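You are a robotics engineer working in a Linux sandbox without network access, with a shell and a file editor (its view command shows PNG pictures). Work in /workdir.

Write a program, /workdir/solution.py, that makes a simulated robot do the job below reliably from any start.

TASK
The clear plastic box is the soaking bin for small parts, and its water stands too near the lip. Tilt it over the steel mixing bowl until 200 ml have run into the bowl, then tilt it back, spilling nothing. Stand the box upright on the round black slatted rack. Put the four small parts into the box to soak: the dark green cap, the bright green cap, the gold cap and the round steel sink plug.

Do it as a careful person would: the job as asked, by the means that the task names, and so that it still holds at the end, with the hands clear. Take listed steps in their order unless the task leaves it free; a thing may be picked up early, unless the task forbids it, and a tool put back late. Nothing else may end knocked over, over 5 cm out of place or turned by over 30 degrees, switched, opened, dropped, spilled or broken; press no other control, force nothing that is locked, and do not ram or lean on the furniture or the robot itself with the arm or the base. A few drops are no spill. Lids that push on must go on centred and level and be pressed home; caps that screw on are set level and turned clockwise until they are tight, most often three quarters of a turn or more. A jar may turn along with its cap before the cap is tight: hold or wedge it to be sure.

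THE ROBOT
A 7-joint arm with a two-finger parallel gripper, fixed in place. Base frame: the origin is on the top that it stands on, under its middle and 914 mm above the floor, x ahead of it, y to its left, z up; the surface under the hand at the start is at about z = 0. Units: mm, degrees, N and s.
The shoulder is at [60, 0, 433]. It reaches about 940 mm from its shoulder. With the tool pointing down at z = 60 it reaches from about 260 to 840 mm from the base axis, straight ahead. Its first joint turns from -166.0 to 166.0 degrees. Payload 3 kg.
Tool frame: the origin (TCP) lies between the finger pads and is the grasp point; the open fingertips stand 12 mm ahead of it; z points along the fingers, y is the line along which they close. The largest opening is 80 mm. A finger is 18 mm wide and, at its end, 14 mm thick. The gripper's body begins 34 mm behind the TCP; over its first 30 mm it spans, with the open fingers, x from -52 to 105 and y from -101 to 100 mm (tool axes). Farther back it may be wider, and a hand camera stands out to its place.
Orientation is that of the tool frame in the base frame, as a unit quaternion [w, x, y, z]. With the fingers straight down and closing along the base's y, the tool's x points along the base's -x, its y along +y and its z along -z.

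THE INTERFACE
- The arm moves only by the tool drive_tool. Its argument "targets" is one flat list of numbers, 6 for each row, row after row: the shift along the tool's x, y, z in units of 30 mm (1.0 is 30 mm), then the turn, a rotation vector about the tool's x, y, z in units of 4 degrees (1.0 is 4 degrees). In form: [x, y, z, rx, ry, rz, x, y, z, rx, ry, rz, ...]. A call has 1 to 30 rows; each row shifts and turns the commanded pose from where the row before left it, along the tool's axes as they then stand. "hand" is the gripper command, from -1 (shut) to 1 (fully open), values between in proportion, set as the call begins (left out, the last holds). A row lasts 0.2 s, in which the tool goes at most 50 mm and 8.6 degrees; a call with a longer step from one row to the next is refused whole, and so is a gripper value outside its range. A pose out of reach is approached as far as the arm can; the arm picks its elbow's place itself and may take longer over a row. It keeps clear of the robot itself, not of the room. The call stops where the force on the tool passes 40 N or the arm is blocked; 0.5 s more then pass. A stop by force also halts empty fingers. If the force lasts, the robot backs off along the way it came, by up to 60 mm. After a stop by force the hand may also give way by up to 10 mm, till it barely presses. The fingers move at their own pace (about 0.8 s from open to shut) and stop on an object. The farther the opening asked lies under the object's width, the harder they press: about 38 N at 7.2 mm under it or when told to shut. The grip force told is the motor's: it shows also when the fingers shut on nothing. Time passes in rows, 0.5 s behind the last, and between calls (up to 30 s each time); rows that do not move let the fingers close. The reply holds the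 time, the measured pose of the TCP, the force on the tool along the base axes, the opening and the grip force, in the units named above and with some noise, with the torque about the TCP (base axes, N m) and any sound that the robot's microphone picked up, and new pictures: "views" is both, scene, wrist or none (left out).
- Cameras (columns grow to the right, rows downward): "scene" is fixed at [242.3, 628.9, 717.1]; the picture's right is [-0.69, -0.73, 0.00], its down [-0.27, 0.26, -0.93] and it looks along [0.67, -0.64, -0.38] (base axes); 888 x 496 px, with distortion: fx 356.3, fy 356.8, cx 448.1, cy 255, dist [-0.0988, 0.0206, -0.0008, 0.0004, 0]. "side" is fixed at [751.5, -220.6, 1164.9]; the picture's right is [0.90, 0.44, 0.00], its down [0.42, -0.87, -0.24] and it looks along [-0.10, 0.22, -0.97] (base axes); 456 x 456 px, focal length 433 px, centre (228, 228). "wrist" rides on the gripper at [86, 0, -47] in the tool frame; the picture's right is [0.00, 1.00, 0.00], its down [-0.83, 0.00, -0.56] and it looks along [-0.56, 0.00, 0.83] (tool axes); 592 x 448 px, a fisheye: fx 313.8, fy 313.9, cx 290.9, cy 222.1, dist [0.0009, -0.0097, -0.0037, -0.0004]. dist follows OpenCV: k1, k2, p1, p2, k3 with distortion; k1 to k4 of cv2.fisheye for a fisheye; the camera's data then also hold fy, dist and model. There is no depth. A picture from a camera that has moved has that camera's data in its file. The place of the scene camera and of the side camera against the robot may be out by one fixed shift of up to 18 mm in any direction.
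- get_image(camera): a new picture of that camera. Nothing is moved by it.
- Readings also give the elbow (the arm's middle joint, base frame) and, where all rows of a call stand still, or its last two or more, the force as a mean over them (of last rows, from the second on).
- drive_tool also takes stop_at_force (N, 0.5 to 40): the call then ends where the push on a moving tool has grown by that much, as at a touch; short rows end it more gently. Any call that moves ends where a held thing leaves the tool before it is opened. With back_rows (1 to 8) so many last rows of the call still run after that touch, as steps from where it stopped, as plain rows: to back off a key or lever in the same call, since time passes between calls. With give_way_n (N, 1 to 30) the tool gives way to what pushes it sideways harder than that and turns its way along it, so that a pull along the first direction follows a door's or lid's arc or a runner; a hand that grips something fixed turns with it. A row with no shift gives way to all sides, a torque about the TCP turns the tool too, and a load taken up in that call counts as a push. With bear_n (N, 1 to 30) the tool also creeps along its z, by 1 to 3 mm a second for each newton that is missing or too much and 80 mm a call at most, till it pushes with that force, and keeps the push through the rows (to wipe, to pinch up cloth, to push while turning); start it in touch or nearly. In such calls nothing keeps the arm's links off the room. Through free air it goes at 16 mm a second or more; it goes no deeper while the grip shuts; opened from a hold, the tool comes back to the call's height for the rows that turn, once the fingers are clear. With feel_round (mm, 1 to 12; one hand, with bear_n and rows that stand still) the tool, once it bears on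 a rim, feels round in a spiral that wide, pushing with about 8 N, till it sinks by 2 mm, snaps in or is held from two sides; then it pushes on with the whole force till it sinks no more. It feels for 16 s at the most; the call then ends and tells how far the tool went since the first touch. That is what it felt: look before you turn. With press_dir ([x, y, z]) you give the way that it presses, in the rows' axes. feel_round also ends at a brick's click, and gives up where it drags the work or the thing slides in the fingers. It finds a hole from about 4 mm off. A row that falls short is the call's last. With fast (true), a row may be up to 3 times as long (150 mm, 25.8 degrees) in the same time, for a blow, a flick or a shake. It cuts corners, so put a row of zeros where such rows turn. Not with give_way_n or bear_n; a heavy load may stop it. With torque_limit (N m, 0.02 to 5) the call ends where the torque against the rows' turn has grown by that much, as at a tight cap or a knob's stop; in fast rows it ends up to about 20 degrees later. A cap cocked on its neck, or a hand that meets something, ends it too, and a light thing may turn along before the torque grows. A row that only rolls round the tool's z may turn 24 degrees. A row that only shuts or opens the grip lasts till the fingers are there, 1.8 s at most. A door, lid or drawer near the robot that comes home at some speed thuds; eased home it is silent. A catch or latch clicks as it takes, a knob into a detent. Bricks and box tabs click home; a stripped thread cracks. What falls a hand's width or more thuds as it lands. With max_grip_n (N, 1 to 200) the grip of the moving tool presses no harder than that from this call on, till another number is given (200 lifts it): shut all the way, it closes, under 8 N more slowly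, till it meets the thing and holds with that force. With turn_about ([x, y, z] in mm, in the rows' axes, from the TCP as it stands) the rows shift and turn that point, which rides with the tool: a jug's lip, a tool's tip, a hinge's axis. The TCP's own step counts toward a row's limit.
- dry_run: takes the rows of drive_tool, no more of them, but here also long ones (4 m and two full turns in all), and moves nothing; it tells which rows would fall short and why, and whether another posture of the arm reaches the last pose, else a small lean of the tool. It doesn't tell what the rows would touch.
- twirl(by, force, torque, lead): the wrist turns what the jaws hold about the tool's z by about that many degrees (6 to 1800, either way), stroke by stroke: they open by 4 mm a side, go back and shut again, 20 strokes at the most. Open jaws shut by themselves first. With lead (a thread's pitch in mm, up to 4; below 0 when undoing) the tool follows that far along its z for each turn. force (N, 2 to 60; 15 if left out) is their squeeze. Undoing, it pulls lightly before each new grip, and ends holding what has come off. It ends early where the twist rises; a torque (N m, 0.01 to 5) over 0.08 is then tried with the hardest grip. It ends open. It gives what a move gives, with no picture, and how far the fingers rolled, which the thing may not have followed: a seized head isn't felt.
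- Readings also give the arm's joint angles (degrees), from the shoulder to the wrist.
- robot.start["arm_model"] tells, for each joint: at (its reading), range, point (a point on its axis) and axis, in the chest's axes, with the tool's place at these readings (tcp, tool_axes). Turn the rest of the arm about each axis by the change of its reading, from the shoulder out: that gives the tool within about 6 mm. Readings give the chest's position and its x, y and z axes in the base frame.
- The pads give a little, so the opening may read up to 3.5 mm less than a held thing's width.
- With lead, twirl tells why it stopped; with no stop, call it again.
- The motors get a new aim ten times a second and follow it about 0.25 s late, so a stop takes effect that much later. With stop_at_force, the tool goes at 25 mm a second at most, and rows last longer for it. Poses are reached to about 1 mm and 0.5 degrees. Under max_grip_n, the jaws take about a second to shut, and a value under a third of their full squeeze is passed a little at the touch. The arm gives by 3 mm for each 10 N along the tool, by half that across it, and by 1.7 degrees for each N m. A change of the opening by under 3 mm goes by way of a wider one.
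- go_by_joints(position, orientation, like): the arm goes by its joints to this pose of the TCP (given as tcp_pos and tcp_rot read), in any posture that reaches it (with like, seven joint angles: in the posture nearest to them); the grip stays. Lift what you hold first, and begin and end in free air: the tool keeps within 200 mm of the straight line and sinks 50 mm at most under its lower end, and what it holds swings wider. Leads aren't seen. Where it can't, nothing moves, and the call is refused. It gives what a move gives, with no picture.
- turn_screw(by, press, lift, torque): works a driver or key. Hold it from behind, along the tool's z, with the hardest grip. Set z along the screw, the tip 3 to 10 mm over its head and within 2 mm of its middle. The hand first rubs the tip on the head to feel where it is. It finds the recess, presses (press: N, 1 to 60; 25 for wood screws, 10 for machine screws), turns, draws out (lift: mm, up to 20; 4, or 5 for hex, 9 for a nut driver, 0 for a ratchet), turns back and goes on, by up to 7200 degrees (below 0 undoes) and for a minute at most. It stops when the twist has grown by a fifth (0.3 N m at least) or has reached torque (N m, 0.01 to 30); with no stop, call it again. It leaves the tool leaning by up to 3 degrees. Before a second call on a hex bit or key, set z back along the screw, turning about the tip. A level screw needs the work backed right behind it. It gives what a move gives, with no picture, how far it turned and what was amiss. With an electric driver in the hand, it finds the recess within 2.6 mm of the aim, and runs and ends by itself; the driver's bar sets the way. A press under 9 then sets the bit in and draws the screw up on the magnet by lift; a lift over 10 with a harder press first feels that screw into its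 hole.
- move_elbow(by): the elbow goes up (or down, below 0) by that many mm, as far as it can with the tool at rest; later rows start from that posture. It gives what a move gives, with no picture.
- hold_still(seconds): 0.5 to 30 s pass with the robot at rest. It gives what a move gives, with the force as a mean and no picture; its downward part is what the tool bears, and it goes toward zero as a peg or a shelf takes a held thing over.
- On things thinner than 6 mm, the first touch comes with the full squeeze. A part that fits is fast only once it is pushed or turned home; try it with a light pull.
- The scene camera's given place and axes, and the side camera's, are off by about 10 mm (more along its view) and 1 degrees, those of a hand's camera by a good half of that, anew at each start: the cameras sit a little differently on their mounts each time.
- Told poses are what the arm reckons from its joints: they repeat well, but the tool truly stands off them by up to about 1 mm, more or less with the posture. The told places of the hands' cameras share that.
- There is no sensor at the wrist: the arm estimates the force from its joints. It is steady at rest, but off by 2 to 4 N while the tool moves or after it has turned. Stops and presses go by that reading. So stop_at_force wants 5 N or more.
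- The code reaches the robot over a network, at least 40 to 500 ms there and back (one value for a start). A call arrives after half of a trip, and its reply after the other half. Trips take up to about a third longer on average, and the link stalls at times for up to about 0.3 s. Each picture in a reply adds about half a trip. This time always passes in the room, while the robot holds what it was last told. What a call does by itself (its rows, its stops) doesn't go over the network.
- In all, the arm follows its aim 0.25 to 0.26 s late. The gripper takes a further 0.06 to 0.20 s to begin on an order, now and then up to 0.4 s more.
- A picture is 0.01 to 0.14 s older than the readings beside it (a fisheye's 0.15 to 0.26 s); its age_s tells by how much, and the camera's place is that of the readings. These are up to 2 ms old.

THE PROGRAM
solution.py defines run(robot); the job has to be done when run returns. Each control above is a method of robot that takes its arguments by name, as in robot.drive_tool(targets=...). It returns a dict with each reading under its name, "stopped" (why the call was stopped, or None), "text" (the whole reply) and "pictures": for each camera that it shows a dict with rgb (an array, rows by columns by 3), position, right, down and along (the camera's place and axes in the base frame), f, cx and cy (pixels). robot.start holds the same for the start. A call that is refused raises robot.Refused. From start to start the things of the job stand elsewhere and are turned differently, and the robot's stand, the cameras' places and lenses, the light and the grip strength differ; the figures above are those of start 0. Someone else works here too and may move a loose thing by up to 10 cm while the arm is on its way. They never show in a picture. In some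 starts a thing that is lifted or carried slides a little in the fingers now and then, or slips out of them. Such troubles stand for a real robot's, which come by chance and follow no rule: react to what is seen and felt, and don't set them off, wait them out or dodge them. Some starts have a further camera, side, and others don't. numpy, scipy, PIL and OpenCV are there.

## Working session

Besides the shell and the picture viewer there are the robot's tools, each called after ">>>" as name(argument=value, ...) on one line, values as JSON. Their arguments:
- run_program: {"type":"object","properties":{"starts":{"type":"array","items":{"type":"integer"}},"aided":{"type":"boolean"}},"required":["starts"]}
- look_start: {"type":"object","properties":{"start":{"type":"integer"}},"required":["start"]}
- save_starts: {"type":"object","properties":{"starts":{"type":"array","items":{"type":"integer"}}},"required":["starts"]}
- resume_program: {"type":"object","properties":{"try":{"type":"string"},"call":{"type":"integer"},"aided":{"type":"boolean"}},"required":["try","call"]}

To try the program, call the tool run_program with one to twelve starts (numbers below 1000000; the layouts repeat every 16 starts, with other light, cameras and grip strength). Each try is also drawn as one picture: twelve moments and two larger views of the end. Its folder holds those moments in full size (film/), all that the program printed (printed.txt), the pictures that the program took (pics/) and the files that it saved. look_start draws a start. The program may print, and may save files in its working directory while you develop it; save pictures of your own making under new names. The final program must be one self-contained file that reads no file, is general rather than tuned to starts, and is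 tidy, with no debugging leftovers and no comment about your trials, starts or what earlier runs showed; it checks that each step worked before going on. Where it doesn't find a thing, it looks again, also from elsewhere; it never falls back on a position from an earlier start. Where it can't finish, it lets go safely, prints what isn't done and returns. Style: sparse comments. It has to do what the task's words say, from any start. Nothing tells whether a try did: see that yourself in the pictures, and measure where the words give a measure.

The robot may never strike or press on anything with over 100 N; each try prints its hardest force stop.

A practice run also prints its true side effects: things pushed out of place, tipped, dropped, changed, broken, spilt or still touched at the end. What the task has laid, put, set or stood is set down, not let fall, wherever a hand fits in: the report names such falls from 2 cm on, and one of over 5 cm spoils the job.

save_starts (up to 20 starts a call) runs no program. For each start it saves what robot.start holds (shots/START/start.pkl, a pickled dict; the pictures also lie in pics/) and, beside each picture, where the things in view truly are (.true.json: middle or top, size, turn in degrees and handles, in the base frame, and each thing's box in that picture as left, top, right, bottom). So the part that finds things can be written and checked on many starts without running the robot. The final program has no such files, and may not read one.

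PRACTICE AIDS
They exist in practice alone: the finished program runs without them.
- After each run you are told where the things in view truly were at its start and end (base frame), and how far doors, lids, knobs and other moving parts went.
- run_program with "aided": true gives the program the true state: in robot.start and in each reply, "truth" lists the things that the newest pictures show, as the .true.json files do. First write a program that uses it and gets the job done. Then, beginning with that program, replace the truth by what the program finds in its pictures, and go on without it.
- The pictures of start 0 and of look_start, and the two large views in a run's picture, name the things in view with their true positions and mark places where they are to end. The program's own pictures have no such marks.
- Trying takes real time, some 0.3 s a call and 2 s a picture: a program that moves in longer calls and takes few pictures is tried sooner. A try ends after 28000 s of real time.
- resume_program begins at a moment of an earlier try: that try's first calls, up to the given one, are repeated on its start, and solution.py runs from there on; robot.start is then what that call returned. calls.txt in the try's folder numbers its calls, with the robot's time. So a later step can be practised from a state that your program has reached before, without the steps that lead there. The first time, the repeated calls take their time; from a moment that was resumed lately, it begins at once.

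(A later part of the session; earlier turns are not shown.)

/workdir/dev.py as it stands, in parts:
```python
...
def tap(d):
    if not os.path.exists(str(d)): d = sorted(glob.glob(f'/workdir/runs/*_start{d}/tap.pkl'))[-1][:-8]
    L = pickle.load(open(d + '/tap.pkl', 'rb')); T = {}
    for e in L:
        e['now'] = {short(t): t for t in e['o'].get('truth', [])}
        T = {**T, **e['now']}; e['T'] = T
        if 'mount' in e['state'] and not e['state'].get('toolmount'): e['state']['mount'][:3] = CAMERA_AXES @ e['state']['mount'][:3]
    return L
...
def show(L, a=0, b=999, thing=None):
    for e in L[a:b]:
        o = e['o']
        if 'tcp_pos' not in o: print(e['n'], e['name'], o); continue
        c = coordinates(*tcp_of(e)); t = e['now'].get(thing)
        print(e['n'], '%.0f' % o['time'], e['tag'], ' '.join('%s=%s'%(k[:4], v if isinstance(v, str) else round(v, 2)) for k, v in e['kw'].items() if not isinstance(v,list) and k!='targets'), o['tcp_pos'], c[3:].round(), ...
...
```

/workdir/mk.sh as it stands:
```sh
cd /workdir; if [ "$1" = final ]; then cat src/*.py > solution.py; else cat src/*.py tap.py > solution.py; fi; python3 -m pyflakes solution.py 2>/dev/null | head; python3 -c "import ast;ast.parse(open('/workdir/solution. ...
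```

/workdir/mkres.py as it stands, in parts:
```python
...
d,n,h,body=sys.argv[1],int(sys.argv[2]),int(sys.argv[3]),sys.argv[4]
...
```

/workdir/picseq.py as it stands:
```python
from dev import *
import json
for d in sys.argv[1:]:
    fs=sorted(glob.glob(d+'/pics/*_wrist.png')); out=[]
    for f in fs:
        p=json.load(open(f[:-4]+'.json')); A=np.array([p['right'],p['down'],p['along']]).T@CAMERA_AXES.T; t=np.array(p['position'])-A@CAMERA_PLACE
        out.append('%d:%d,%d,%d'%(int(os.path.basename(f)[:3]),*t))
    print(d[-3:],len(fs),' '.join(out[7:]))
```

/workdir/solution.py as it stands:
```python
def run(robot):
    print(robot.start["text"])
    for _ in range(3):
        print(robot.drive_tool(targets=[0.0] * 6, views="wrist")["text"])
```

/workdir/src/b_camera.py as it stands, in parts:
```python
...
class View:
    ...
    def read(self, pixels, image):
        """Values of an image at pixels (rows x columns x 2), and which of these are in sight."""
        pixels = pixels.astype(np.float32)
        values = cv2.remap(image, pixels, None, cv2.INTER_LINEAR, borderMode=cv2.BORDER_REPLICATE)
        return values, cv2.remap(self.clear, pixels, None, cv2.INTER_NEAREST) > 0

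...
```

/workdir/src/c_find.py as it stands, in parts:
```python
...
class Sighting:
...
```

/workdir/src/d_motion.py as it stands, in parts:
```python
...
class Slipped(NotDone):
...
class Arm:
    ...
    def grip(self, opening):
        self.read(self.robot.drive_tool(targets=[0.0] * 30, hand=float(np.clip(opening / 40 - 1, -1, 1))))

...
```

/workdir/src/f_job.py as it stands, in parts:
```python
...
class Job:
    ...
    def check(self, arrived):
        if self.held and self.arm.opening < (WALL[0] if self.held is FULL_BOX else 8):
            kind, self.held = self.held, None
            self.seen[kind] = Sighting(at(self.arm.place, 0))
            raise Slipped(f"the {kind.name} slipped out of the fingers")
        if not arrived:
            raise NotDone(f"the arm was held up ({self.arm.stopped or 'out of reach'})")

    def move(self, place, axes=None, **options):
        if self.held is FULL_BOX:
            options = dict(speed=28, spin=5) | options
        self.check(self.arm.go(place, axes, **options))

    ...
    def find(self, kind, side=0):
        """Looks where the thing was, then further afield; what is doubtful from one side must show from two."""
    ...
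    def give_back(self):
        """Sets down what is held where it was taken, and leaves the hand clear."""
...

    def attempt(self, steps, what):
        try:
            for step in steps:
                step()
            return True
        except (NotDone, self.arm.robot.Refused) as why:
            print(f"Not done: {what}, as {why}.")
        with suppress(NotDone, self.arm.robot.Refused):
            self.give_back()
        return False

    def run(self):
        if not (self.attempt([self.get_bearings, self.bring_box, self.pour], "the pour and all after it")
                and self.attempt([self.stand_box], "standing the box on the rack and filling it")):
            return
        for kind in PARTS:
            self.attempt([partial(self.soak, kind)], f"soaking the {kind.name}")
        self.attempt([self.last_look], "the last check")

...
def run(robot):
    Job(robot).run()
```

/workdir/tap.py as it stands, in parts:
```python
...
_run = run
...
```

>>> resume_program(try="runs/040_start326", call=61, aided=true)

```text
start 326: the program ran to its end; ended at 204 s after 3 calls; force stops 0; side effects: none; picture: runs/041_start326/film.png
truly, at the start (base frame, mm): food box middle [630.0, -128.0, 30.0], turned -48.0 degrees; steel mixing bowl middle [884.0, -95.0, 63.0], turned -5.0 degrees; trivet middle [310.0, -170.0, 9.0], turned 88.0 degrees; green bottle cap middle [620.0, 0.0, 8.0], turned 180.0 degrees; plug middle [484.0, 77.0, 14.0], turned 27.0 degrees; lid middle [400.0, 10.0, 10.0], turned 180.0 degrees; lid middle [300.0, 20.0, 9.0], turned 180.0 degrees
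truly, at the end (base frame, mm): food box middle [308.0, -168.0, 48.0], turned 176.0 degrees; steel mixing bowl middle [884.0, -95.0, 63.0], turned -5.0 degrees; trivet middle [310.0, -170.0, 9.0], turned 88.0 degrees; green bottle cap middle [621.0, 0.0, 8.0], turned -177.0 degrees; plug middle [484.0, 77.0, 14.0], turned 27.0 degrees; lid middle [400.0, 10.0, 10.0], turned 180.0 degrees; lid middle [300.0, 20.0, 9.0], turned 180.0 degrees
time: 199.5
tcp_pos: [619.3, 0.3, 169.5]
tcp_rot: [0.002, -0.263, 0.965, -0.002]
wrist_force: [1.2, -0.7, 0.1]
ft_torque: [0.17, 0.16, -0.06]
grip_width: 0.0
gripper_force: 25.0
joint angles: [-0.6, 27.1, 0.6, 124.9, -1.0, 27.7, -29.7]
elbow: [277.0, -1.0, 677.2]
joints allow a turn about the tool's z of: [190.0, -220.0]
chest position: [-0.0, 0.0, 432.9]
chest axes: [[1.0, 0.0, 0.0], [0.0, 1.0, 0.0], [0.0, 0.0, 1.0]]
heard: thud
time: 200.6
tcp_pos: [619.4, 0.4, 169.8]
tcp_rot: [0.002, -0.263, 0.965, -0.002]
wrist_force: [1.3, -0.8, -0.1]
mean force: [1.3, -0.76, -0.12]
ft_torque: [0.17, 0.18, -0.08]
grip_width: 0.0
gripper_force: 25.0
joint angles: [-0.6, 27.1, 0.6, 124.9, -1.0, 27.7, -29.7]
elbow: [277.0, -1.0, 677.2]
joints allow a turn about the tool's z of: [190.0, -220.0]
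chest position: [-0.0, 0.0, 432.9]
chest axes: [[1.0, 0.0, 0.0], [0.0, 1.0, 0.0], [0.0, 0.0, 1.0]]
stopped in row 1: the held thing left the tool; the commanded pose is now the measured one
time: 202.0
tcp_pos: [619.5, 0.4, 169.8]
tcp_rot: [0.002, -0.263, 0.965, -0.002]
wrist_force: [1.2, -0.6, 0.1]
mean force: [1.22, -0.59, -0.12]
ft_torque: [0.15, 0.13, -0.06]
grip_width: 0.0
gripper_force: 25.8
joint angles: [-0.6, 27.1, 0.6, 124.9, -1.0, 27.7, -29.7]
elbow: [277.0, -1.0, 677.2]
joints allow a turn about the tool's z of: [190.0, -220.0]
chest position: [-0.0, 0.0, 432.9]
chest axes: [[1.0, 0.0, 0.0], [0.0, 1.0, 0.0], [0.0, 0.0, 1.0]]
time: 203.3
tcp_pos: [619.5, 0.4, 169.8]
tcp_rot: [0.002, -0.263, 0.965, -0.002]
wrist_force: [1.1, -0.9, -0.3]
mean force: [1.21, -0.74, -0.21]
ft_torque: [0.14, 0.12, -0.08]
grip_width: 0.0
gripper_force: 25.0
joint angles: [-0.6, 27.1, 0.6, 124.9, -1.0, 27.7, -29.7]
elbow: [277.0, -1.0, 677.2]
joints allow a turn about the tool's z of: [190.0, -220.0]
chest position: [-0.0, 0.0, 432.9]
chest axes: [[1.0, 0.0, 0.0], [0.0, 1.0, 0.0], [0.0, 0.0, 1.0]]
```

```bash
cd /workdir && ls runs/041_start326/pics; python3 - <<'E'
p='src/f_job.py'; s=open(p).read()
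s=s.replace('''            self.seen[kind] = Sighting(at(self.arm.place, 0))
            raise Slipped(''','''            self.seen[kind] = Sighting(at(self.arm.place, 0))
            self.arm.grip(20)       # until the fingers open, the loss may still stop a later move
            raise Slipped(''')
old=s[s.index("    def attempt(self, steps, what):"):s.index("    def run(self):")]
new='''    def attempt(self, steps, what, tries=1):
        for _ in range(tries):
            try:
                for step in steps:
                    step()
                return True
            except (NotDone, self.arm.robot.Refused) as trouble:
                why = trouble
            with suppress(NotDone, self.arm.robot.Refused):
                self.give_back()
        print(f"Not done: {what}, as {why}.")
        return False

'''
s=s.replace(old,new)
s=s.replace('''f"soaking the {kind.name}")''','''f"soaking the {kind.name}", tries=2)''')
open(p,'w').write(s)
E
diff src/f_job.py src_bak040/f_job.py; cat fault.py; sh mk.sh
```

```text
086_wrist.json
086_wrist.png
088_wrist.json
088_wrist.png
089_wrist.json
089_wrist.png
64d63
<             self.arm.grip(20)       # until the fingers open, the loss may still stop a later move
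459,469c458,466
<     def attempt(self, steps, what, tries=1):
<         for _ in range(tries):
<             try:
<                 for step in steps:
<                     step()
<                 return True
<             except (NotDone, self.arm.robot.Refused) as trouble:
<                 why = trouble
<             with suppress(NotDone, self.arm.robot.Refused):
<                 self.give_back()
<         print(f"Not done: {what}, as {why}.")
---
>     def attempt(self, steps, what):
>         try:
>             for step in steps:
>                 step()
>             return True
>         except (NotDone, self.arm.robot.Refused) as why:
>             print(f"Not done: {what}, as {why}.")
>         with suppress(NotDone, self.arm.robot.Refused):
>             self.give_back()
477c474
<             self.attempt([partial(self.soak, kind)], f"soaking the {kind.name}", tries=2)
---
>             self.attempt([partial(self.soak, kind)], f"soaking the {kind.name}")

# fault injection
_move = Job.move
def mv(self, place, axes=None, **o):
    if o.get('speed') == 5 and not hasattr(self, 'f1'):
        self.f1 = 1; o['speed'] = 20; place = place + [0, 0, 110]
    _move(self, place, axes, **o)
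Job.move = mv
Job.soak = lambda self, kind: None
```

>>> run_program(starts=[326], aided=true)

```text
start 326: the program ran to its end; ended at 375 s after 134 calls; force stops 0; side effects: none; picture: runs/042_start326/film.png
truly, at the start (base frame, mm): food box middle [630.0, -128.0, 30.0], turned -48.0 degrees; steel mixing bowl middle [884.0, -95.0, 63.0], turned -5.0 degrees; trivet middle [310.0, -170.0, 9.0], turned 88.0 degrees; green bottle cap middle [620.0, 0.0, 8.0], turned 180.0 degrees; plug middle [484.0, 77.0, 14.0], turned 27.0 degrees; lid middle [400.0, 10.0, 10.0], turned 180.0 degrees; lid middle [300.0, 20.0, 9.0], turned 180.0 degrees
truly, at the end (base frame, mm): food box middle [305.0, -168.0, 48.0], turned 176.0 degrees; steel mixing bowl middle [884.0, -95.0, 63.0], turned -5.0 degrees; trivet middle [310.0, -170.0, 9.0], turned 88.0 degrees; green bottle cap middle [260.0, -160.0, 30.0], turned 50.0 degrees; plug middle [334.0, -170.0, 36.0], turned 76.0 degrees; lid middle [287.0, -150.0, 32.0], turned -126.0 degrees; lid middle [283.0, -183.0, 31.0], turned 87.0 degrees; white enamel bowl middle [25.0, -265.0, 39.0], turned 180.0 degrees; butcher block board middle [440.0, -515.0, 19.0], turned 180.0 degrees; kataifi pastry strip middle [420.0, -592.0, 126.0]; kataifi pastry strip middle [421.0, -589.0, 114.0]
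```

```bash
cd /workdir && cat mkres.py; python3 - <<'E'
from dev import *
L=tap('runs/042_start326'); st=L[56]['state']
names={k.name:n for n,k in list(globals().items()) if isinstance(k,Kind) and n.isupper() and n not in('BOX','SOAKER')}
h='\n\ndef _run(robot):\n    job = Job(robot)\n'
h+='    job.mount[:] = %r\n    job.neutral = np.float32(%r)\n'%(st['mount'].tolist(), st['neutral'].tolist())
for k,(p,y,s) in st['seen'].items():
    h+='    job.seen[%s] = Sighting(np.array(%r), %r, %r)\n'%(names[k],p.tolist(),float(y),float(s))
h+='''    job.held = DARK_CAP
    with suppress(Slipped):
        job.check(True)
    print(job.arm.opening, job.arm.stopped)
    print(job.attempt([partial(job.soak, DARK_CAP)], "x", tries=1))
'''
print(h)
os.system('sh mk.sh'); open('solution.py','a').write(h)
E
```

```text
# usage: mkres.py dir call home_call 'body'
from dev import *
d,n,h,body=sys.argv[1],int(sys.argv[2]),int(sys.argv[3]),sys.argv[4]
L=tap(d); st=L[n]['state']; p,R=tcp_of(L[h])
code=f'''
_names = {{k.name: k for k in (*PARTS, RACK, BOWL, FULL_BOX, RACKED_BOX)}}
def _body(self):
    self.mount[:] = {st['mount'].tolist()}; self.neutral = np.float32({st['neutral'].tolist()})
    self.seen = {{_names[k]: Sighting(np.array(v[0]), v[1], v[2]) for k, v in {({k:(v[0].tolist(),float(v[1]),float(v[2])) for k,v in st['seen'].items()})!r}.items()}}
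    self.held = _names.get({st['held']!r}); self.home = np.array({p.tolist()}), np.array({R.tolist()})
    {body}
Job.run = _body
'''
open('solution.py','w').write(''.join(open(f).read() for f in sorted(glob.glob('src/*.py')))+open('tap.py').read()+code)


def _run(robot):
    job = Job(robot)
    job.mount[:] = [-4.2440216504204695, -1.459690936819579, -9.703833564459769, -0.17995383502671888, -0.3115184761837343, 0.11982107949883367]
    job.neutral = np.float32([4.805176734924316, -0.18279623985290527, 0.35750341415405273])
    job.seen[BOWL] = Sighting(np.array([882.5277777777771, -92.4388888888892, 0.0]), 0.0, 0.7314339280128479)
    job.seen[RACK] = Sighting(np.array([309.85, -168.50000000000006, 0.0]), 0.0, 0.7049677235739572)
    job.seen[DARK_CAP] = Sighting(np.array([621.4164499999999, 1.3369000000000115, 0.0]), 0.0, 0.4247451703512155)
    job.seen[BRIGHT_CAP] = Sighting(np.array([299.62359999999995, 18.64439999999998, 0.0]), 0.0, 0.6360351878012267)
    job.seen[GOLD_CAP] = Sighting(np.array([399.50355, 9.337700000000009, 0.0]), 0.0, 0.5906706321386537)
    job.seen[PLUG] = Sighting(np.array([484.38888888889363, 78.22777777778295, 0.0]), 0.0, 0.396853025559156)
    job.seen[RACKED_BOX] = Sighting(np.array([308.3047941530811, -167.4816061209788, 18.0]), -4.12956672612228, 0.7299546634449678)
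    job.held = DARK_CAP
    with suppress(Slipped):
        job.check(True)
    print(job.arm.opening, job.arm.stopped)
    print(job.attempt([partial(job.soak, DARK_CAP)], "x", tries=1))
```

>>> resume_program(try="runs/040_start326", call=61)

```text
start 326: the program ran to its end; ended at 249 s after 21 calls; force stops 0; side effects: none; picture: runs/043_start326/film.png
truly, at the start (base frame, mm): food box middle [630.0, -128.0, 30.0], turned -48.0 degrees; steel mixing bowl middle [884.0, -95.0, 63.0], turned -5.0 degrees; trivet middle [310.0, -170.0, 9.0], turned 88.0 degrees; green bottle cap middle [620.0, 0.0, 8.0], turned 180.0 degrees; plug middle [484.0, 77.0, 14.0], turned 27.0 degrees; lid middle [400.0, 10.0, 10.0], turned 180.0 degrees; lid middle [300.0, 20.0, 9.0], turned 180.0 degrees
truly, at the end (base frame, mm): food box middle [308.0, -168.0, 48.0], turned 176.0 degrees; steel mixing bowl middle [884.0, -95.0, 63.0], turned -5.0 degrees; trivet middle [310.0, -170.0, 9.0], turned 88.0 degrees; green bottle cap middle [564.0, -68.0, 8.0], turned 149.0 degrees; plug middle [484.0, 77.0, 14.0], turned 27.0 degrees; lid middle [400.0, 10.0, 10.0], turned 180.0 degrees; lid middle [300.0, 20.0, 9.0], turned 180.0 degrees
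24.1 None
Not done: x, as the dark green cap slipped out of the fingers.
False
```

```bash
cd /workdir && python3 - <<'E'
from dev import *
L=tap('runs/043_start326'); show(L)
print(L[0]['o']['text'])
E
```

```text
0 200   [619.3, 0.3, 169.5] [30. -0. -0.] w 24.1 F 0.1  
1 201 _run/soak/find/look_at/travel/rise/go  [619.9, 0.4, 175.2] [30. -0. -0.] w 24.1 F -0.4  
2 203 _run/soak/find/look_at/travel/swing  [591.1, 1.8, 260.1] [ 0. -0.  0.] w 24.1 F -0.6  
3 204 _run/soak/find/look_at view=wrist [591.3, 1.8, 259.9] [ 0. -0.  0.] w 24.1 F -0.5  
4 208 _run/soak/find/look_at/travel/swing  [591.6, 1.7, 259.9] [100.  -0.  -0.] w 24.1 F -1.5  
5 209 _run/soak/find/look_at view=wrist [591.5, 1.7, 259.8] [100.  -0.  -0.] w 24.1 F -1.4  
6 213 _run/soak/find/guesses/survey/travel/swing  [427.5, 308.9, 430.6] [ 0. -0. 15.] w 24.1 F -1.5  
7 214 _run/soak/find/guesses/survey view=wrist [428.1, 308.2, 430.3] [-0.  0. 15.] w 24.1 F -1.5  
8 217 _run/soak/find/guesses/survey/travel/swing  [540.3, 0.1, 429.6] [-0.  0. 15.] w 24.1 F -2.0  
9 219 _run/soak/find/guesses/survey view=wrist [540.3, 0.2, 429.6] [-0.  0. 15.] w 24.1 F -2.2  
10 222 _run/soak/find/guesses/survey/travel/swing  [428.0, -307.2, 430.0] [-0.  0. 15.] w 24.1 F -1.8  
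11 224 _run/soak/find/guesses/survey view=wrist [427.5, -308.3, 430.0] [ 0.  0. 15.] w 24.1 F -1.4  
12 230 _run/soak/find/look_at/travel/swing  [554.4, 496.0, 259.7] [-70.   0.   0.] w 24.1 F 0.8  
13 231 _run/soak/find/look_at view=wrist [554.6, 495.9, 259.8] [-70.   0.   0.] w 24.1 F 0.9  
14 235 _run/soak/find/look_at/travel/swing  [554.3, 495.7, 259.9] [50. -0.  0.] w 24.1 F -0.8  
15 236 _run/soak/find/look_at view=wrist [554.2, 495.8, 259.8] [50. -0.  0.] w 24.1 F -0.8  
16 239 _run/soak/find/guesses/survey/travel/swing  [359.6, 519.7, 380.4] [ 0. -0. 15.] w 24.1 F -2.0  
17 240 _run/soak/find/guesses/survey view=wrist [359.8, 519.5, 380.1] [ 0. -0. 15.] w 24.1 F -2.0  
18 243 _run/soak/find/guesses/survey/travel/swing  [624.4, 204.4, 379.8] [ 0. -0. 15.] w 24.1 F -2.8  
19 244 _run/soak/find/guesses/survey view=wrist [623.5, 205.1, 380.0] [-0. -0. 15.] w 24.1 F -2.7  
20 247 _run/soak/find/guesses/survey/travel/swing  [622.9, -206.6, 379.5] [-0.  0. 15.] w 0.0 F -1.9 left the tool; the commanded pose i 
21 249 _run/soak/find/guesses/survey/travel/check/grip hand=-0.5 [623.1, -206.2, 379.5] [-0.  0. 15.] w 20.0 F -1.8  
time: 199.5
tcp_pos: [619.3, 0.3, 169.5]
tcp_rot: [0.002, -0.263, 0.965, -0.002]
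wrist_force: [1.3, -0.7, 0.1]
ft_torque: [0.16, 0.16, -0.06]
grip_width: 24.1
gripper_force: 32.0
joint angles: [-0.6, 27.1, 0.6, 124.9, -1.0, 27.7, -29.7]
elbow: [277.0, -1.0, 677.2]
joints allow a turn about the tool's z of: [190.0, -220.0]
chest position: [-0.0, 0.0, 432.9]
chest axes: [[1.0, 0.0, 0.0], [0.0, 1.0, 0.0], [0.0, 0.0, 1.0]]
```

>>> resume_program(try="runs/040_start326", call=61, aided=true)

```text
start 326: the program ran to its end; ended at 342 s after 55 calls; force stops 0; side effects: sauce bottle/cap is still touched; picture: runs/044_start326/film.png
truly, at the start (base frame, mm): food box middle [630.0, -128.0, 30.0], turned -48.0 degrees; steel mixing bowl middle [884.0, -95.0, 63.0], turned -5.0 degrees; trivet middle [310.0, -170.0, 9.0], turned 88.0 degrees; green bottle cap middle [620.0, 0.0, 8.0], turned 180.0 degrees; plug middle [484.0, 77.0, 14.0], turned 27.0 degrees; lid middle [400.0, 10.0, 10.0], turned 180.0 degrees; lid middle [300.0, 20.0, 9.0], turned 180.0 degrees
truly, at the end (base frame, mm): food box middle [308.0, -168.0, 48.0], turned 176.0 degrees; steel mixing bowl middle [884.0, -95.0, 63.0], turned -5.0 degrees; trivet middle [310.0, -170.0, 9.0], turned 88.0 degrees; green bottle cap middle [268.0, 608.0, 248.0], turned -135.0 degrees; plug middle [484.0, 77.0, 14.0], turned 27.0 degrees; lid middle [400.0, 10.0, 10.0], turned 180.0 degrees; lid middle [300.0, 20.0, 9.0], turned 180.0 degrees
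24.1 None
Traceback (most recent call last):
  File "solution.py", line 1132, in run
    _run(Tap(robot))
    ~~~~^^^^^^^^^^^^
  File "solution.py", line 1154, in _run
    print(job.attempt([partial(job.soak, DARK_CAP)], "x", tries=1))
          ~~~~~~~~~~~^^^^^^^^^^^^^^^^^^^^^^^^^^^^^^^^^^^^^^^^^^^^^
  File "solution.py", line 1082, in attempt
    self.give_back()
    ~~~~~~~~~~~~~~^^
  File "solution.py", line 1064, in give_back
    place, axes = self.home
    ^^^^^^^^^^^
TypeError: cannot unpack non-iterable NoneType object
Traceback (most recent call last):
  File "solution.py", line 1132, in run
    _run(Tap(robot))
    ~~~~^^^^^^^^^^^^
  File "solution.py", line 1154, in _run
    print(job.attempt([partial(job.soak, DARK_CAP)], "x", tries=1))
          ~~~~~~~~~~~^^^^^^^^^^^^^^^^^^^^^^^^^^^^^^^^^^^^^^^^^^^^^
  File "solution.py", line 1082, in attempt
    self.give_back()
    ~~~~~~~~~~~~~~^^
  File "solution.py", line 1064, in give_back
    place, axes = self.home
    ^^^^^^^^^^^
TypeError: cannot unpack non-iterable NoneType object
```

```bash
cd /workdir && cat > h326.py <<'E'
from dev import *
L=tap('runs/042_start326'); st=L[56]['state']
names={k.name:n for n,k in list(globals().items()) if isinstance(k,Kind) and n.isupper() and n not in('BOX','SOAKER')}
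h='\n\ndef _run(robot):\n    job = Job(robot)\n'
h+='    job.mount[:] = %r\n    job.neutral = np.float32(%r)\n'%(st['mount'].tolist(), st['neutral'].tolist())
for k,(p,y,s) in st['seen'].items():
    h+='    job.seen[%s] = Sighting(np.array(%r), %r, %r)\n'%(names[k],p.tolist(),float(y),float(s))
h+='''    def find(kind, side):
        del job.find
        return job.seen[kind]
    def pick(kind, attempt, shunned):
        del job.pick
        job.held, job.home = kind, (job.arm.place, job.arm.axes)
        job.move(job.arm.place - 150 * job.arm.axes[:, 2], speed=25)
        return True
    job.find, job.pick = find, pick
    print(job.attempt([partial(job.soak, DARK_CAP)], "x", tries=1))
'''
os.system('sh mk.sh'); open('solution.py','a').write(h)
E
python3 h326.py
```

```text
(no output)
```

>>> resume_program(try="runs/040_start326", call=60, aided=true)

```text
start 326: the program ran to its end; ended at 254 s after 23 calls; force stops 0; side effects: none; picture: runs/045_start326/film.png
truly, at the start (base frame, mm): food box middle [630.0, -128.0, 30.0], turned -48.0 degrees; steel mixing bowl middle [884.0, -95.0, 63.0], turned -5.0 degrees; trivet middle [310.0, -170.0, 9.0], turned 88.0 degrees; green bottle cap middle [620.0, 0.0, 8.0], turned 180.0 degrees; plug middle [484.0, 77.0, 14.0], turned 27.0 degrees; lid middle [400.0, 10.0, 10.0], turned 180.0 degrees; lid middle [300.0, 20.0, 9.0], turned 180.0 degrees
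truly, at the end (base frame, mm): food box middle [308.0, -168.0, 48.0], turned 176.0 degrees; steel mixing bowl middle [884.0, -95.0, 63.0], turned -5.0 degrees; trivet middle [310.0, -170.0, 9.0], turned 88.0 degrees; green bottle cap middle [279.0, -163.0, 30.0], turned 58.0 degrees; plug middle [484.0, 77.0, 14.0], turned 27.0 degrees; lid middle [400.0, 10.0, 10.0], turned 180.0 degrees; lid middle [300.0, 20.0, 9.0], turned 180.0 degrees; white enamel bowl middle [25.0, -265.0, 39.0], turned 180.0 degrees; butcher block board middle [440.0, -515.0, 19.0], turned 180.0 degrees; peeled shrimp middle [41.0, -487.0, 13.0]; peeled shrimp middle [6.0, -468.0, 19.0]; peeled shrimp middle [-25.0, -448.0, 13.0]
True
```

```bash
cd /workdir && python3 - <<'E'
from dev import *
L=tap(sorted(glob.glob('runs/04*_start326'))[-1]); show(L,0,14)
E
```

```text
0 197   [618.9, 0.3, 20.0] [30. -0. -0.] w 24.1 F -1.0  
1 200 _run/soak/pick/move/go  [618.5, 1.0, 169.6] [30. -0. -0.] w 0.0 F -0.3  
2 202 _run/soak/pick/move/check/grip hand=-0.5 [618.6, 0.8, 169.5] [30. -0. -0.] w 20.0 F -0.6  
3 204 _run/soak/find/look_at/travel/rise/go  [618.9, 0.5, 174.8] [30. -0. -0.] w 20.0 F -0.6  
4 207 _run/soak/find/look_at/travel/swing  [588.5, 1.0, 260.2] [100.   0.   0.] w 20.0 F -0.6  
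5 208 _run/soak/find/look_at view=wrist [588.5, 1.2, 260.3] [100.   0.   0.] w 20.0 F -0.7  
6 211 _run/soak/pick/close_in/travel/swing  [621.1, 1.3, 180.4] [30. -0.  0.] w 20.0 F -0.6  
7 214 _run/soak/pick/close_in/feel/go stop=15 hand=0.2 [620.8, 1.8, 149.7] [30.  0. -0.] w 48.1 F 0.8  
8 215 _run/soak/pick/close_in/confirm view=wrist [620.9, 1.8, 149.9] [30.  0. -0.] w 48.1 F 0.8  
9 220 _run/soak/pick/close_in/feel/go stop=15 hand=0.2 [620.7, 1.8, 69.7] [30.  0. -0.] w 48.1 F -1.0  
10 222 _run/soak/pick/close_in/confirm view=wrist [620.7, 1.8, 69.8] [30.  0. -0.] w 48.1 F -1.3  
11 226 _run/soak/pick/close_in/feel/go stop=10 [620.3, 1.1, 19.9] [30.  0. -0.] w 48.1 F 1.3  
12 228 _run/soak/pick/grip hand=-1.0 [620.2, 1.1, 19.8] [30.  0. -0.] w 24.1 F 1.1  
13 230 _run/soak/pick/move/go  [620.7, 0.8, 170.1] [30.  0. -0.] w 24.1 F -0.4  
```

```bash
cd /workdir && sh mk.sh final && awk 'length>120' solution.py | wc -l && cp solution.py final_046.py; python3 vol.py runs/040_* | cut -c1-200
```

```text
0
320 pours 1 level 12.0 poured 220 ml calls 134
321 pours 1 level 13.6 poured 205 ml calls 134
322 pours 1 level 15.6 poured 187 ml calls 134
323 pours 1 level 14.2 poured 200 ml calls 134
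324 pours 1 level 13.8 poured 203 ml calls 134
325 pours 1 level 12.8 poured 212 ml calls 134
326 pours 1 level 14.4 poured 198 ml calls 125
327 pours 1 level 13.4 poured 207 ml calls 135
```

>>> run_program(starts=[328,329,330,331,332,333,334,335,336,337,338,339])

```text
start 328: the program ran to its end; ended at 365 s after 135 calls; force stops 0; side effects: none; picture: runs/046_start328/film.png
truly, at the start (base frame, mm): food box middle [655.0, -189.0, 30.0], turned 158.0 degrees; steel mixing bowl middle [936.0, -73.0, 63.0], turned -80.0 degrees; trivet middle [422.0, -126.0, 9.0], turned -96.0 degrees; green bottle cap middle [720.0, 0.0, 8.0], turned 180.0 degrees; plug middle [708.0, 94.0, 14.0], turned -149.0 degrees; lid middle [500.0, 10.0, 10.0], turned 180.0 degrees; lid middle [400.0, 20.0, 9.0], turned 180.0 degrees
truly, at the end (base frame, mm): food box middle [420.0, -124.0, 48.0], turned -169.0 degrees; steel mixing bowl middle [936.0, -73.0, 63.0], turned -80.0 degrees; trivet middle [422.0, -126.0, 9.0], turned -96.0 degrees; green bottle cap middle [375.0, -132.0, 30.0], turned 134.0 degrees; plug middle [446.0, -118.0, 38.0], turned -86.0 degrees; lid middle [396.0, -111.0, 32.0], turned 7.0 degrees; lid middle [402.0, -146.0, 31.0], turned 166.0 degrees; white enamel bowl middle [125.0, -265.0, 39.0], turned 180.0 degrees

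start 329: the program ran to its end; ended at 348 s after 135 calls; force stops 0; side effects: none; picture: runs/046_start329/film.png
truly, at the start (base frame, mm): food box middle [573.0, -130.0, 30.0], turned -10.0 degrees; steel mixing bowl middle [947.0, 4.0, 63.0], turned 154.0 degrees; trivet middle [266.0, -29.0, 9.0], turned 178.0 degrees; green bottle cap middle [720.0, 0.0, 8.0], turned 180.0 degrees; plug middle [700.0, 96.0, 14.0], turned -171.0 degrees; lid middle [500.0, 10.0, 10.0], turned 180.0 degrees; lid middle [400.0, 20.0, 9.0], turned 180.0 degrees; white enamel bowl middle [125.0, -265.0, 39.0], turned 180.0 degrees; kataifi pastry strip middle [520.0, -592.0, 126.0]; kataifi pastry strip middle [521.0, -589.0, 114.0]; peeled shrimp middle [141.0, -487.0, 13.0]; peeled shrimp middle [106.0, -468.0, 19.0]; kataifi pastry strip middle [566.0, -593.0, 128.0]; glass bowl middle [90.0, -500.0, 41.0], turned 180.0 degrees; peeled shrimp middle [75.0, -448.0, 13.0]
truly, at the end (base frame, mm): food box middle [283.0, -29.0, 48.0], turned -83.0 degrees; steel mixing bowl middle [947.0, 4.0, 63.0], turned 154.0 degrees; trivet middle [266.0, -29.0, 9.0], turned 178.0 degrees; green bottle cap middle [276.0, 11.0, 30.0], turned 7.0 degrees; plug middle [288.0, -59.0, 41.0], turned -172.0 degrees; lid middle [297.0, -10.0, 32.0], turned 156.0 degrees; lid middle [264.0, -8.0, 39.0], turned -168.0 degrees; white enamel bowl middle [125.0, -265.0, 39.0], turned 180.0 degrees; lemon middle [-60.0, -240.0, 29.0], turned -150.0 degrees

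start 330: the program ran to its end; ended at 336 s after 137 calls; force stops 0; side effects: none; picture: runs/046_start330/film.png
truly, at the start (base frame, mm): food box middle [498.0, 315.0, 30.0], turned -137.0 degrees; steel mixing bowl middle [638.0, 617.0, 63.0], turned -47.0 degrees; trivet middle [308.0, 126.0, 9.0], turned -53.0 degrees; green bottle cap middle [474.0, 474.0, 8.0], turned -135.0 degrees; plug middle [305.0, 444.0, 14.0], turned -121.0 degrees; lid middle [311.0, 325.0, 10.0], turned -135.0 degrees; lid middle [233.0, 262.0, 9.0], turned -135.0 degrees
truly, at the end (base frame, mm): food box middle [306.0, 129.0, 48.0], turned 178.0 degrees; steel mixing bowl middle [638.0, 617.0, 63.0], turned -47.0 degrees; trivet middle [308.0, 126.0, 9.0], turned -53.0 degrees; green bottle cap middle [262.0, 131.0, 30.0], turned -109.0 degrees; plug middle [335.0, 127.0, 40.0], turned -125.0 degrees; lid middle [287.0, 146.0, 32.0], turned -124.0 degrees; lid middle [285.0, 113.0, 31.0], turned 57.0 degrees; white enamel bowl middle [240.0, -134.0, 39.0], turned -135.0 degrees

start 331: the program ran to its end; ended at 327 s after 135 calls; force stops 0; side effects: none; picture: runs/046_start331/film.png
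truly, at the start (base frame, mm): food box middle [609.0, 374.0, 30.0], turned -36.0 degrees; steel mixing bowl middle [702.0, 626.0, 63.0], turned -125.0 degrees; trivet middle [409.0, 193.0, 9.0], turned -29.0 degrees; green bottle cap middle [509.0, 509.0, 8.0], turned -135.0 degrees; plug middle [377.0, 458.0, 14.0], turned -111.0 degrees; lid middle [346.0, 361.0, 10.0], turned -135.0 degrees; lid middle [269.0, 297.0, 9.0], turned -135.0 degrees
truly, at the end (base frame, mm): food box middle [405.0, 194.0, 48.0], turned -151.0 degrees; steel mixing bowl middle [702.0, 626.0, 63.0], turned -125.0 degrees; trivet middle [409.0, 193.0, 9.0], turned -29.0 degrees; green bottle cap middle [365.0, 175.0, 30.0], turned -70.0 degrees; plug middle [430.0, 208.0, 36.0], turned -72.0 degrees; lid middle [381.0, 200.0, 32.0], turned -36.0 degrees; lid middle [396.0, 170.0, 31.0], turned 4.0 degrees; white enamel bowl middle [276.0, -99.0, 39.0], turned -135.0 degrees; butcher block board middle [746.0, 18.0, 19.0], turned -135.0 degrees; kataifi pastry strip middle [787.0, -51.0, 126.0]

start 332: the program ran to its end; ended at 375 s after 135 calls; force stops 0; side effects: none; picture: runs/046_start332/film.png
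truly, at the start (base frame, mm): food box middle [503.0, 331.0, 30.0], turned 122.0 degrees; steel mixing bowl middle [691.0, 621.0, 63.0], turned -71.0 degrees; trivet middle [327.0, 144.0, 9.0], turned 63.0 degrees; green bottle cap middle [509.0, 509.0, 8.0], turned -135.0 degrees; plug middle [410.0, 513.0, 14.0], turned -153.0 degrees; lid middle [346.0, 361.0, 10.0], turned -135.0 degrees; lid middle [269.0, 297.0, 9.0], turned -135.0 degrees
truly, at the end (base frame, mm): food box middle [322.0, 142.0, 48.0], turned 43.0 degrees; steel mixing bowl middle [691.0, 621.0, 63.0], turned -71.0 degrees; trivet middle [327.0, 144.0, 9.0], turned 63.0 degrees; green bottle cap middle [285.0, 115.0, 30.0], turned -52.0 degrees; plug middle [344.0, 162.0, 40.0], turned -109.0 degrees; lid middle [297.0, 143.0, 32.0], turned -80.0 degrees; lid middle [317.0, 117.0, 31.0], turned 34.0 degrees; white enamel bowl middle [276.0, -99.0, 39.0], turned -135.0 degrees

start 333: the program ran to its end; ended at 365 s after 137 calls; force stops 0; side effects: none; picture: runs/046_start333/film.png
truly, at the start (base frame, mm): food box middle [572.0, 326.0, 30.0], turned -150.0 degrees; steel mixing bowl middle [638.0, 669.0, 63.0], turned 129.0 degrees; trivet middle [308.0, 130.0, 9.0], turned 37.0 degrees; green bottle cap middle [474.0, 474.0, 8.0], turned -135.0 degrees; plug middle [338.0, 458.0, 14.0], turned 171.0 degrees; lid middle [311.0, 325.0, 10.0], turned -135.0 degrees; lid middle [233.0, 262.0, 9.0], turned -135.0 degrees
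truly, at the end (base frame, mm): food box middle [313.0, 125.0, 48.0], turned -17.0 degrees; steel mixing bowl middle [638.0, 669.0, 63.0], turned 129.0 degrees; trivet middle [308.0, 130.0, 9.0], turned 37.0 degrees; green bottle cap middle [353.0, 115.0, 30.0], turned -123.0 degrees; plug middle [286.0, 133.0, 36.0], turned 154.0 degrees; lid middle [326.0, 103.0, 32.0], turned -146.0 degrees; lid middle [339.0, 135.0, 38.0], turned 52.0 degrees; white enamel bowl middle [240.0, -134.0, 39.0], turned -135.0 degrees

start 334: the program ran to its end; ended at 347 s after 134 calls; force stops 0; side effects: none; picture: runs/046_start334/film.png
truly, at the start (base frame, mm): food box middle [538.0, 366.0, 30.0], turned -47.0 degrees; steel mixing bowl middle [735.0, 604.0, 63.0], turned 129.0 degrees; trivet middle [296.0, 113.0, 9.0], turned 41.0 degrees; green bottle cap middle [474.0, 474.0, 8.0], turned -135.0 degrees; plug middle [436.0, 214.0, 14.0], turned 171.0 degrees; lid middle [311.0, 325.0, 10.0], turned -135.0 degrees; lid middle [233.0, 262.0, 9.0], turned -135.0 degrees
truly, at the end (base frame, mm): food box middle [298.0, 109.0, 48.0], turned -3.0 degrees; steel mixing bowl middle [735.0, 604.0, 63.0], turned 129.0 degrees; trivet middle [296.0, 113.0, 9.0], turned 41.0 degrees; green bottle cap middle [341.0, 104.0, 30.0], turned -147.0 degrees; plug middle [267.0, 111.0, 36.0], turned 48.0 degrees; lid middle [315.0, 91.0, 32.0], turned -132.0 degrees; lid middle [318.0, 123.0, 31.0], turned 70.0 degrees; white enamel bowl middle [240.0, -134.0, 39.0], turned -135.0 degrees; lemon middle [92.0, -247.0, 29.0], turned -105.0 degrees

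start 335: the program ran to its end; ended at 365 s after 136 calls; force stops 0; side effects: none; picture: runs/046_start335/film.png
truly, at the start (base frame, mm): food box middle [571.0, -130.0, 30.0], turned -88.0 degrees; steel mixing bowl middle [870.0, -105.0, 63.0], turned -70.0 degrees; trivet middle [342.0, -112.0, 9.0], turned 178.0 degrees; green bottle cap middle [620.0, 0.0, 8.0], turned 180.0 degrees; plug middle [588.0, 89.0, 14.0], turned 41.0 degrees; lid middle [400.0, 10.0, 10.0], turned 180.0 degrees; lid middle [300.0, 20.0, 9.0], turned 180.0 degrees
truly, at the end (base frame, mm): food box middle [337.0, -110.0, 48.0], turned 174.0 degrees; steel mixing bowl middle [870.0, -105.0, 63.0], turned -70.0 degrees; trivet middle [342.0, -112.0, 9.0], turned 178.0 degrees; green bottle cap middle [292.0, -103.0, 30.0], turned 176.0 degrees; plug middle [367.0, -113.0, 41.0], turned 86.0 degrees; lid middle [320.0, -91.0, 32.0], turned 7.0 degrees; lid middle [317.0, -124.0, 31.0], turned -11.0 degrees; white enamel bowl middle [25.0, -265.0, 39.0], turned 180.0 degrees

start 336: the program ran to its end; ended at 318 s after 133 calls; force stops 0; side effects: none; picture: runs/046_start336/film.png
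truly, at the start (base frame, mm): food box middle [666.0, -204.0, 30.0], turned 171.0 degrees; steel mixing bowl middle [967.0, -53.0, 63.0], turned -94.0 degrees; trivet middle [360.0, -136.0, 9.0], turned 15.0 degrees; green bottle cap middle [720.0, 0.0, 8.0], turned 180.0 degrees; plug middle [614.0, -22.0, 14.0], turned 32.0 degrees; lid middle [500.0, 10.0, 10.0], turned 180.0 degrees; lid middle [400.0, 20.0, 9.0], turned 180.0 degrees
truly, at the end (base frame, mm): food box middle [358.0, -134.0, 48.0], turned -158.0 degrees; steel mixing bowl middle [967.0, -53.0, 63.0], turned -94.0 degrees; trivet middle [360.0, -136.0, 9.0], turned 15.0 degrees; green bottle cap middle [316.0, -148.0, 30.0], turned 78.0 degrees; plug middle [386.0, -123.0, 40.0], turned -65.0 degrees; lid middle [336.0, -125.0, 32.0], turned -173.0 degrees; lid middle [347.0, -157.0, 31.0], turned -172.0 degrees; white enamel bowl middle [125.0, -265.0, 39.0], turned 180.0 degrees

start 337: the program ran to its end; ended at 329 s after 134 calls; force stops 0; side effects: none; picture: runs/046_start337/film.png
truly, at the start (base frame, mm): food box middle [488.0, 259.0, 30.0], turned -49.0 degrees; steel mixing bowl middle [735.0, 576.0, 63.0], turned -128.0 degrees; trivet middle [341.0, 119.0, 9.0], turned -145.0 degrees; green bottle cap middle [474.0, 474.0, 8.0], turned -135.0 degrees; plug middle [544.0, 422.0, 14.0], turned -153.0 degrees; lid middle [311.0, 325.0, 10.0], turned -135.0 degrees; lid middle [233.0, 262.0, 9.0], turned -135.0 degrees; kataifi pastry strip middle [751.0, -86.0, 126.0]; kataifi pastry strip middle [749.0, -83.0, 114.0]; kataifi pastry strip middle [784.0, -54.0, 128.0]; kataifi pastry strip middle [787.0, -63.0, 117.0]; butcher block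 board middle [711.0, -18.0, 19.0], turned -135.0 degrees; clear plastic bag middle [786.0, -60.0, 88.0]; kataifi pastry strip middle [822.0, -30.0, 126.0]; kataifi pastry strip middle [821.0, -30.0, 114.0]; kataifi pastry bundle middle [785.0, -56.0, 74.0]
truly, at the end (base frame, mm): food box middle [336.0, 117.0, 48.0], turned -143.0 degrees; steel mixing bowl middle [735.0, 576.0, 63.0], turned -128.0 degrees; trivet middle [341.0, 119.0, 9.0], turned -145.0 degrees; green bottle cap middle [303.0, 92.0, 30.0], turned -139.0 degrees; plug middle [360.0, 135.0, 36.0], turned -97.0 degrees; lid middle [311.0, 119.0, 32.0], turned -76.0 degrees; lid middle [333.0, 93.0, 31.0], turned 135.0 degrees; white enamel bowl middle [240.0, -134.0, 39.0], turned -135.0 degrees; butcher block board middle [711.0, -18.0, 19.0], turned -135.0 degrees

start 338: the program ran to its end; ended at 353 s after 143 calls; force stops 0; side effects: none; picture: runs/046_start338/film.png
truly, at the start (base frame, mm): food box middle [537.0, 324.0, 30.0], turned 20.0 degrees; steel mixing bowl middle [665.0, 644.0, 63.0], turned -14.0 degrees; trivet middle [320.0, 160.0, 9.0], turned 39.0 degrees; green bottle cap middle [509.0, 509.0, 8.0], turned -135.0 degrees; plug middle [304.0, 453.0, 14.0], turned 46.0 degrees; lid middle [346.0, 361.0, 10.0], turned -135.0 degrees; lid middle [269.0, 297.0, 9.0], turned -135.0 degrees; kataifi pastry strip middle [787.0, -51.0, 126.0]
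truly, at the end (base frame, mm): food box middle [318.0, 161.0, 48.0], turned 47.0 degrees; steel mixing bowl middle [665.0, 644.0, 63.0], turned -14.0 degrees; trivet middle [320.0, 160.0, 9.0], turned 39.0 degrees; green bottle cap middle [284.0, 130.0, 30.0], turned -46.0 degrees; plug middle [338.0, 182.0, 40.0], turned 170.0 degrees; lid middle [292.0, 157.0, 32.0], turned 55.0 degrees; lid middle [318.0, 135.0, 31.0], turned 47.0 degrees; white enamel bowl middle [276.0, -99.0, 39.0], turned -135.0 degrees

start 339: the program ran to its end; ended at 386 s after 136 calls; force stops 0; side effects: none; picture: runs/046_start339/film.png
truly, at the start (base frame, mm): food box middle [551.0, 289.0, 30.0], turned 25.0 degrees; steel mixing bowl middle [639.0, 624.0, 63.0], turned 45.0 degrees; trivet middle [347.0, 149.0, 9.0], turned 37.0 degrees; green bottle cap middle [509.0, 509.0, 8.0], turned -135.0 degrees; plug middle [357.0, 466.0, 14.0], turned 78.0 degrees; lid middle [346.0, 361.0, 10.0], turned -135.0 degrees; lid middle [269.0, 297.0, 9.0], turned -135.0 degrees
truly, at the end (base frame, mm): food box middle [344.0, 151.0, 48.0], turned 57.0 degrees; steel mixing bowl middle [639.0, 624.0, 63.0], turned 45.0 degrees; trivet middle [347.0, 149.0, 9.0], turned 37.0 degrees; green bottle cap middle [320.0, 115.0, 30.0], turned 136.0 degrees; plug middle [360.0, 175.0, 36.0], turned 137.0 degrees; lid middle [320.0, 144.0, 32.0], turned -39.0 degrees; lid middle [349.0, 126.0, 31.0], turned -132.0 degrees; white enamel bowl middle [276.0, -99.0, 39.0], turned -135.0 degrees
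```

```bash
cd /workdir && cat runs/046_*/printed.txt; python3 vol.py runs/046_* | cut -c1-200; for d in runs/046_*; do echo -n "$(ls $d/pics/*wrist.png | wc -l) "; done; echo; python3 picseq.py runs/046_start338 runs/046_start330 runs/046_start333 runs/046_start337 | cut -c1-1100; cat vol.py
```

```text
328 pours 1 level 11.2 poured 227 ml calls 135
329 pours 1 level 13.8 poured 203 ml calls 135
330 pours 1 level 14.2 poured 200 ml calls 137
331 pours 1 level 14.4 poured 198 ml calls 135
332 pours 1 level 14.0 poured 202 ml calls 135
333 pours 1 level 13.8 poured 203 ml calls 137
334 pours 1 level 14.4 poured 198 ml calls 134
335 pours 1 level 13.0 poured 211 ml calls 135
336 pours 1 level 13.6 poured 205 ml calls 133
337 pours 1 level 14.4 poured 198 ml calls 134
338 pours 1 level 13.4 poured 207 ml calls 143
339 pours 1 level 14.2 poured 200 ml calls 136
39 38 39 39 39 39 38 38 38 38 41 39 
338 41 18:513,304,260 20:513,305,189 23:512,305,190 27:521,368,151 30:522,362,86 39:538,653,226 53:539,653,187 56:445,201,257 60:290,185,100 70:291,187,175 72:490,485,260 76:494,492,148 78:502,501,69 86:303,148,175 95:295,140,175 97:252,270,259 101:267,295,151 104:268,295,72 110:333,155,175 119:316,133,175 121:327,335,260 125:346,359,152 127:346,359,72 133:318,177,175 142:291,157,175 144:289,424,260 147:302,450,153 150:304,450,73 154:288,424,260 158:291,363,154 160:291,362,73 166:338,181,175 174:337,181,174 175:337,181,174
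330 39 18:472,297,260 21:473,298,190 23:473,299,189 27:464,352,151 30:469,348,86 38:537,658,227 52:536,657,187 55:435,160,255 60:310,165,99 70:309,166,176 73:452,451,260 76:473,476,149 79:472,474,70 86:291,132,175 95:278,130,175 98:243,275,260 101:240,284,148 104:236,270,70 111:318,121,174 120:286,115,175 122:293,302,260 125:311,327,153 128:312,327,70 134:321,143,175 143:288,147,175 145:289,419,260 148:303,443,153 150:304,445,73 156:337,127,174 165:333,129,175 166:333,129,175 168:352,155,260
333 39 18:547,307,260 21:547,308,190 23:547,308,189 28:547,367,150 31:549,360,86 40:510,674,227 54:511,672,187 57:439,162,256 61:295,91,100 71:295,90,175 73:453,450,260 77:475,473,150 80:472,472,70 87:329,119,175 96:335,117,175 99:243,273,260 102:240,282,150 105:236,268,69 112:307,144,175 121:332,140,175 123:293,300,259 126:312,324,152 129:313,323,72 135:296,118,175 144:323,103,175 146:324,430,260 148:323,430,260 152:337,455,152 154:337,456,73 160:287,138,175 168:285,133,175 169:285,133,175
337 38 18:463,241,260 20:464,242,190 23:463,242,190 27:451,226,152 30:455,230,85 38:606,596,229 53:605,597,187 56:475,141,258 60:318,148,100 70:317,149,175 72:455,450,260 76:475,474,149 78:474,474,70 86:326,107,174 95:317,100,175 98:246,272,260 101:233,261,151 104:234,261,71 109:354,112,175 119:335,93,175 121:294,301,260 125:313,324,152 127:312,324,71 133:343,136,174 142:313,118,175 144:519,397,260 148:547,420,153 150:545,421,72 156:362,134,175 164:360,135,175 165:360,135,175
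from dev import *
import json
class R: start=dict(tcp_pos=[0,0,0],tcp_rot=[0,0,1,0],grip_width=80,stopped=None)
def go(d):
    calls=[l.split() for l in open(d+'/calls.txt') if l.strip()]
    holds=[int(c[0]) for c in calls if c[3]=='hold_still']
    fs={int(os.path.basename(f)[:3]):f for f in sorted(glob.glob(d+'/pics/*_wrist.png'))}
    j=Job(R); ns=sorted(fs)
    V={n:pic(fs[n],j.mount,80) for n in ns if n<holds[0]}
    start=V[0]; views=[V[n] for n in ns[1:5]]
    j.neutral=np.median([v.neutral for v in views],axis=0)
    V={n:pic(fs[n],j.mount,80,j.neutral) for n in V}; start=V[0]; views=[V[n] for n in ns[1:5]]
    j.calibrate([(start,v) for v in views]+list(zip(views,views[1:])))
    close=[v for v in V.values() if abs(toolpose(v)[0][2]-190)<4][:2]
    j.seen[FULL_BOX]=sightings(FULL_BOX,close,at(toolpose(close[0])[0],0),170)[0]
    j.look_at=lambda p,z,side: close[side]; j.calibrate_at_box(views)
    def tp(k):
        p=json.load(open(fs[k][:-4]+'.json')); A=np.array([p['right'],p['down'],p['along']]).T@CAMERA_AXES.T; return np.array(p['position'])-A@CAMERA_PLACE
    n=max(k for k in ns if 180<tp(k)[2]<196 and apart(tp(k),SHOULDER)>660 and holds[0]<k<holds[-1]+25); v=pic(fs[n],j.mount,3,j.neutral)
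    p,A=toolpose(v); ax=A@PINCH[1].T; lv=level_in(v,p-ax@PINCH[0],ax)
    # second measure: the waterline's size on the rack, level and place fitted together
    im=u8(v.rgb).copy(); draw(im,v.project(p-ax@PINCH[0]+waterline(lv-.6,40)@ax.T))
    cv2.putText(im,d[-3:]+' %.0f ml'%poured_at(lv),(4,20),0,.7,(255,255,0),2)
    print(d[-3:],'pours',len(holds)//2,'level %.1f'%lv,'poured %.0f ml'%poured_at(lv),'calls',len(calls),flush=True)
    last=cv2.imread(fs[ns[-1]])[:,:,::-1]
    return cv2.resize(im,None,fx=.5,fy=.5,interpolation=cv2.INTER_AREA), cv2.resize(last[60:340,140:440],(296,276))
if __name__=='__main__':
    r=[go(d) for d in sys.argv[1:]]
    tile([np.vstack(x) for x in r],4 if len(r)<=8 else 6,'v/m.png')
```

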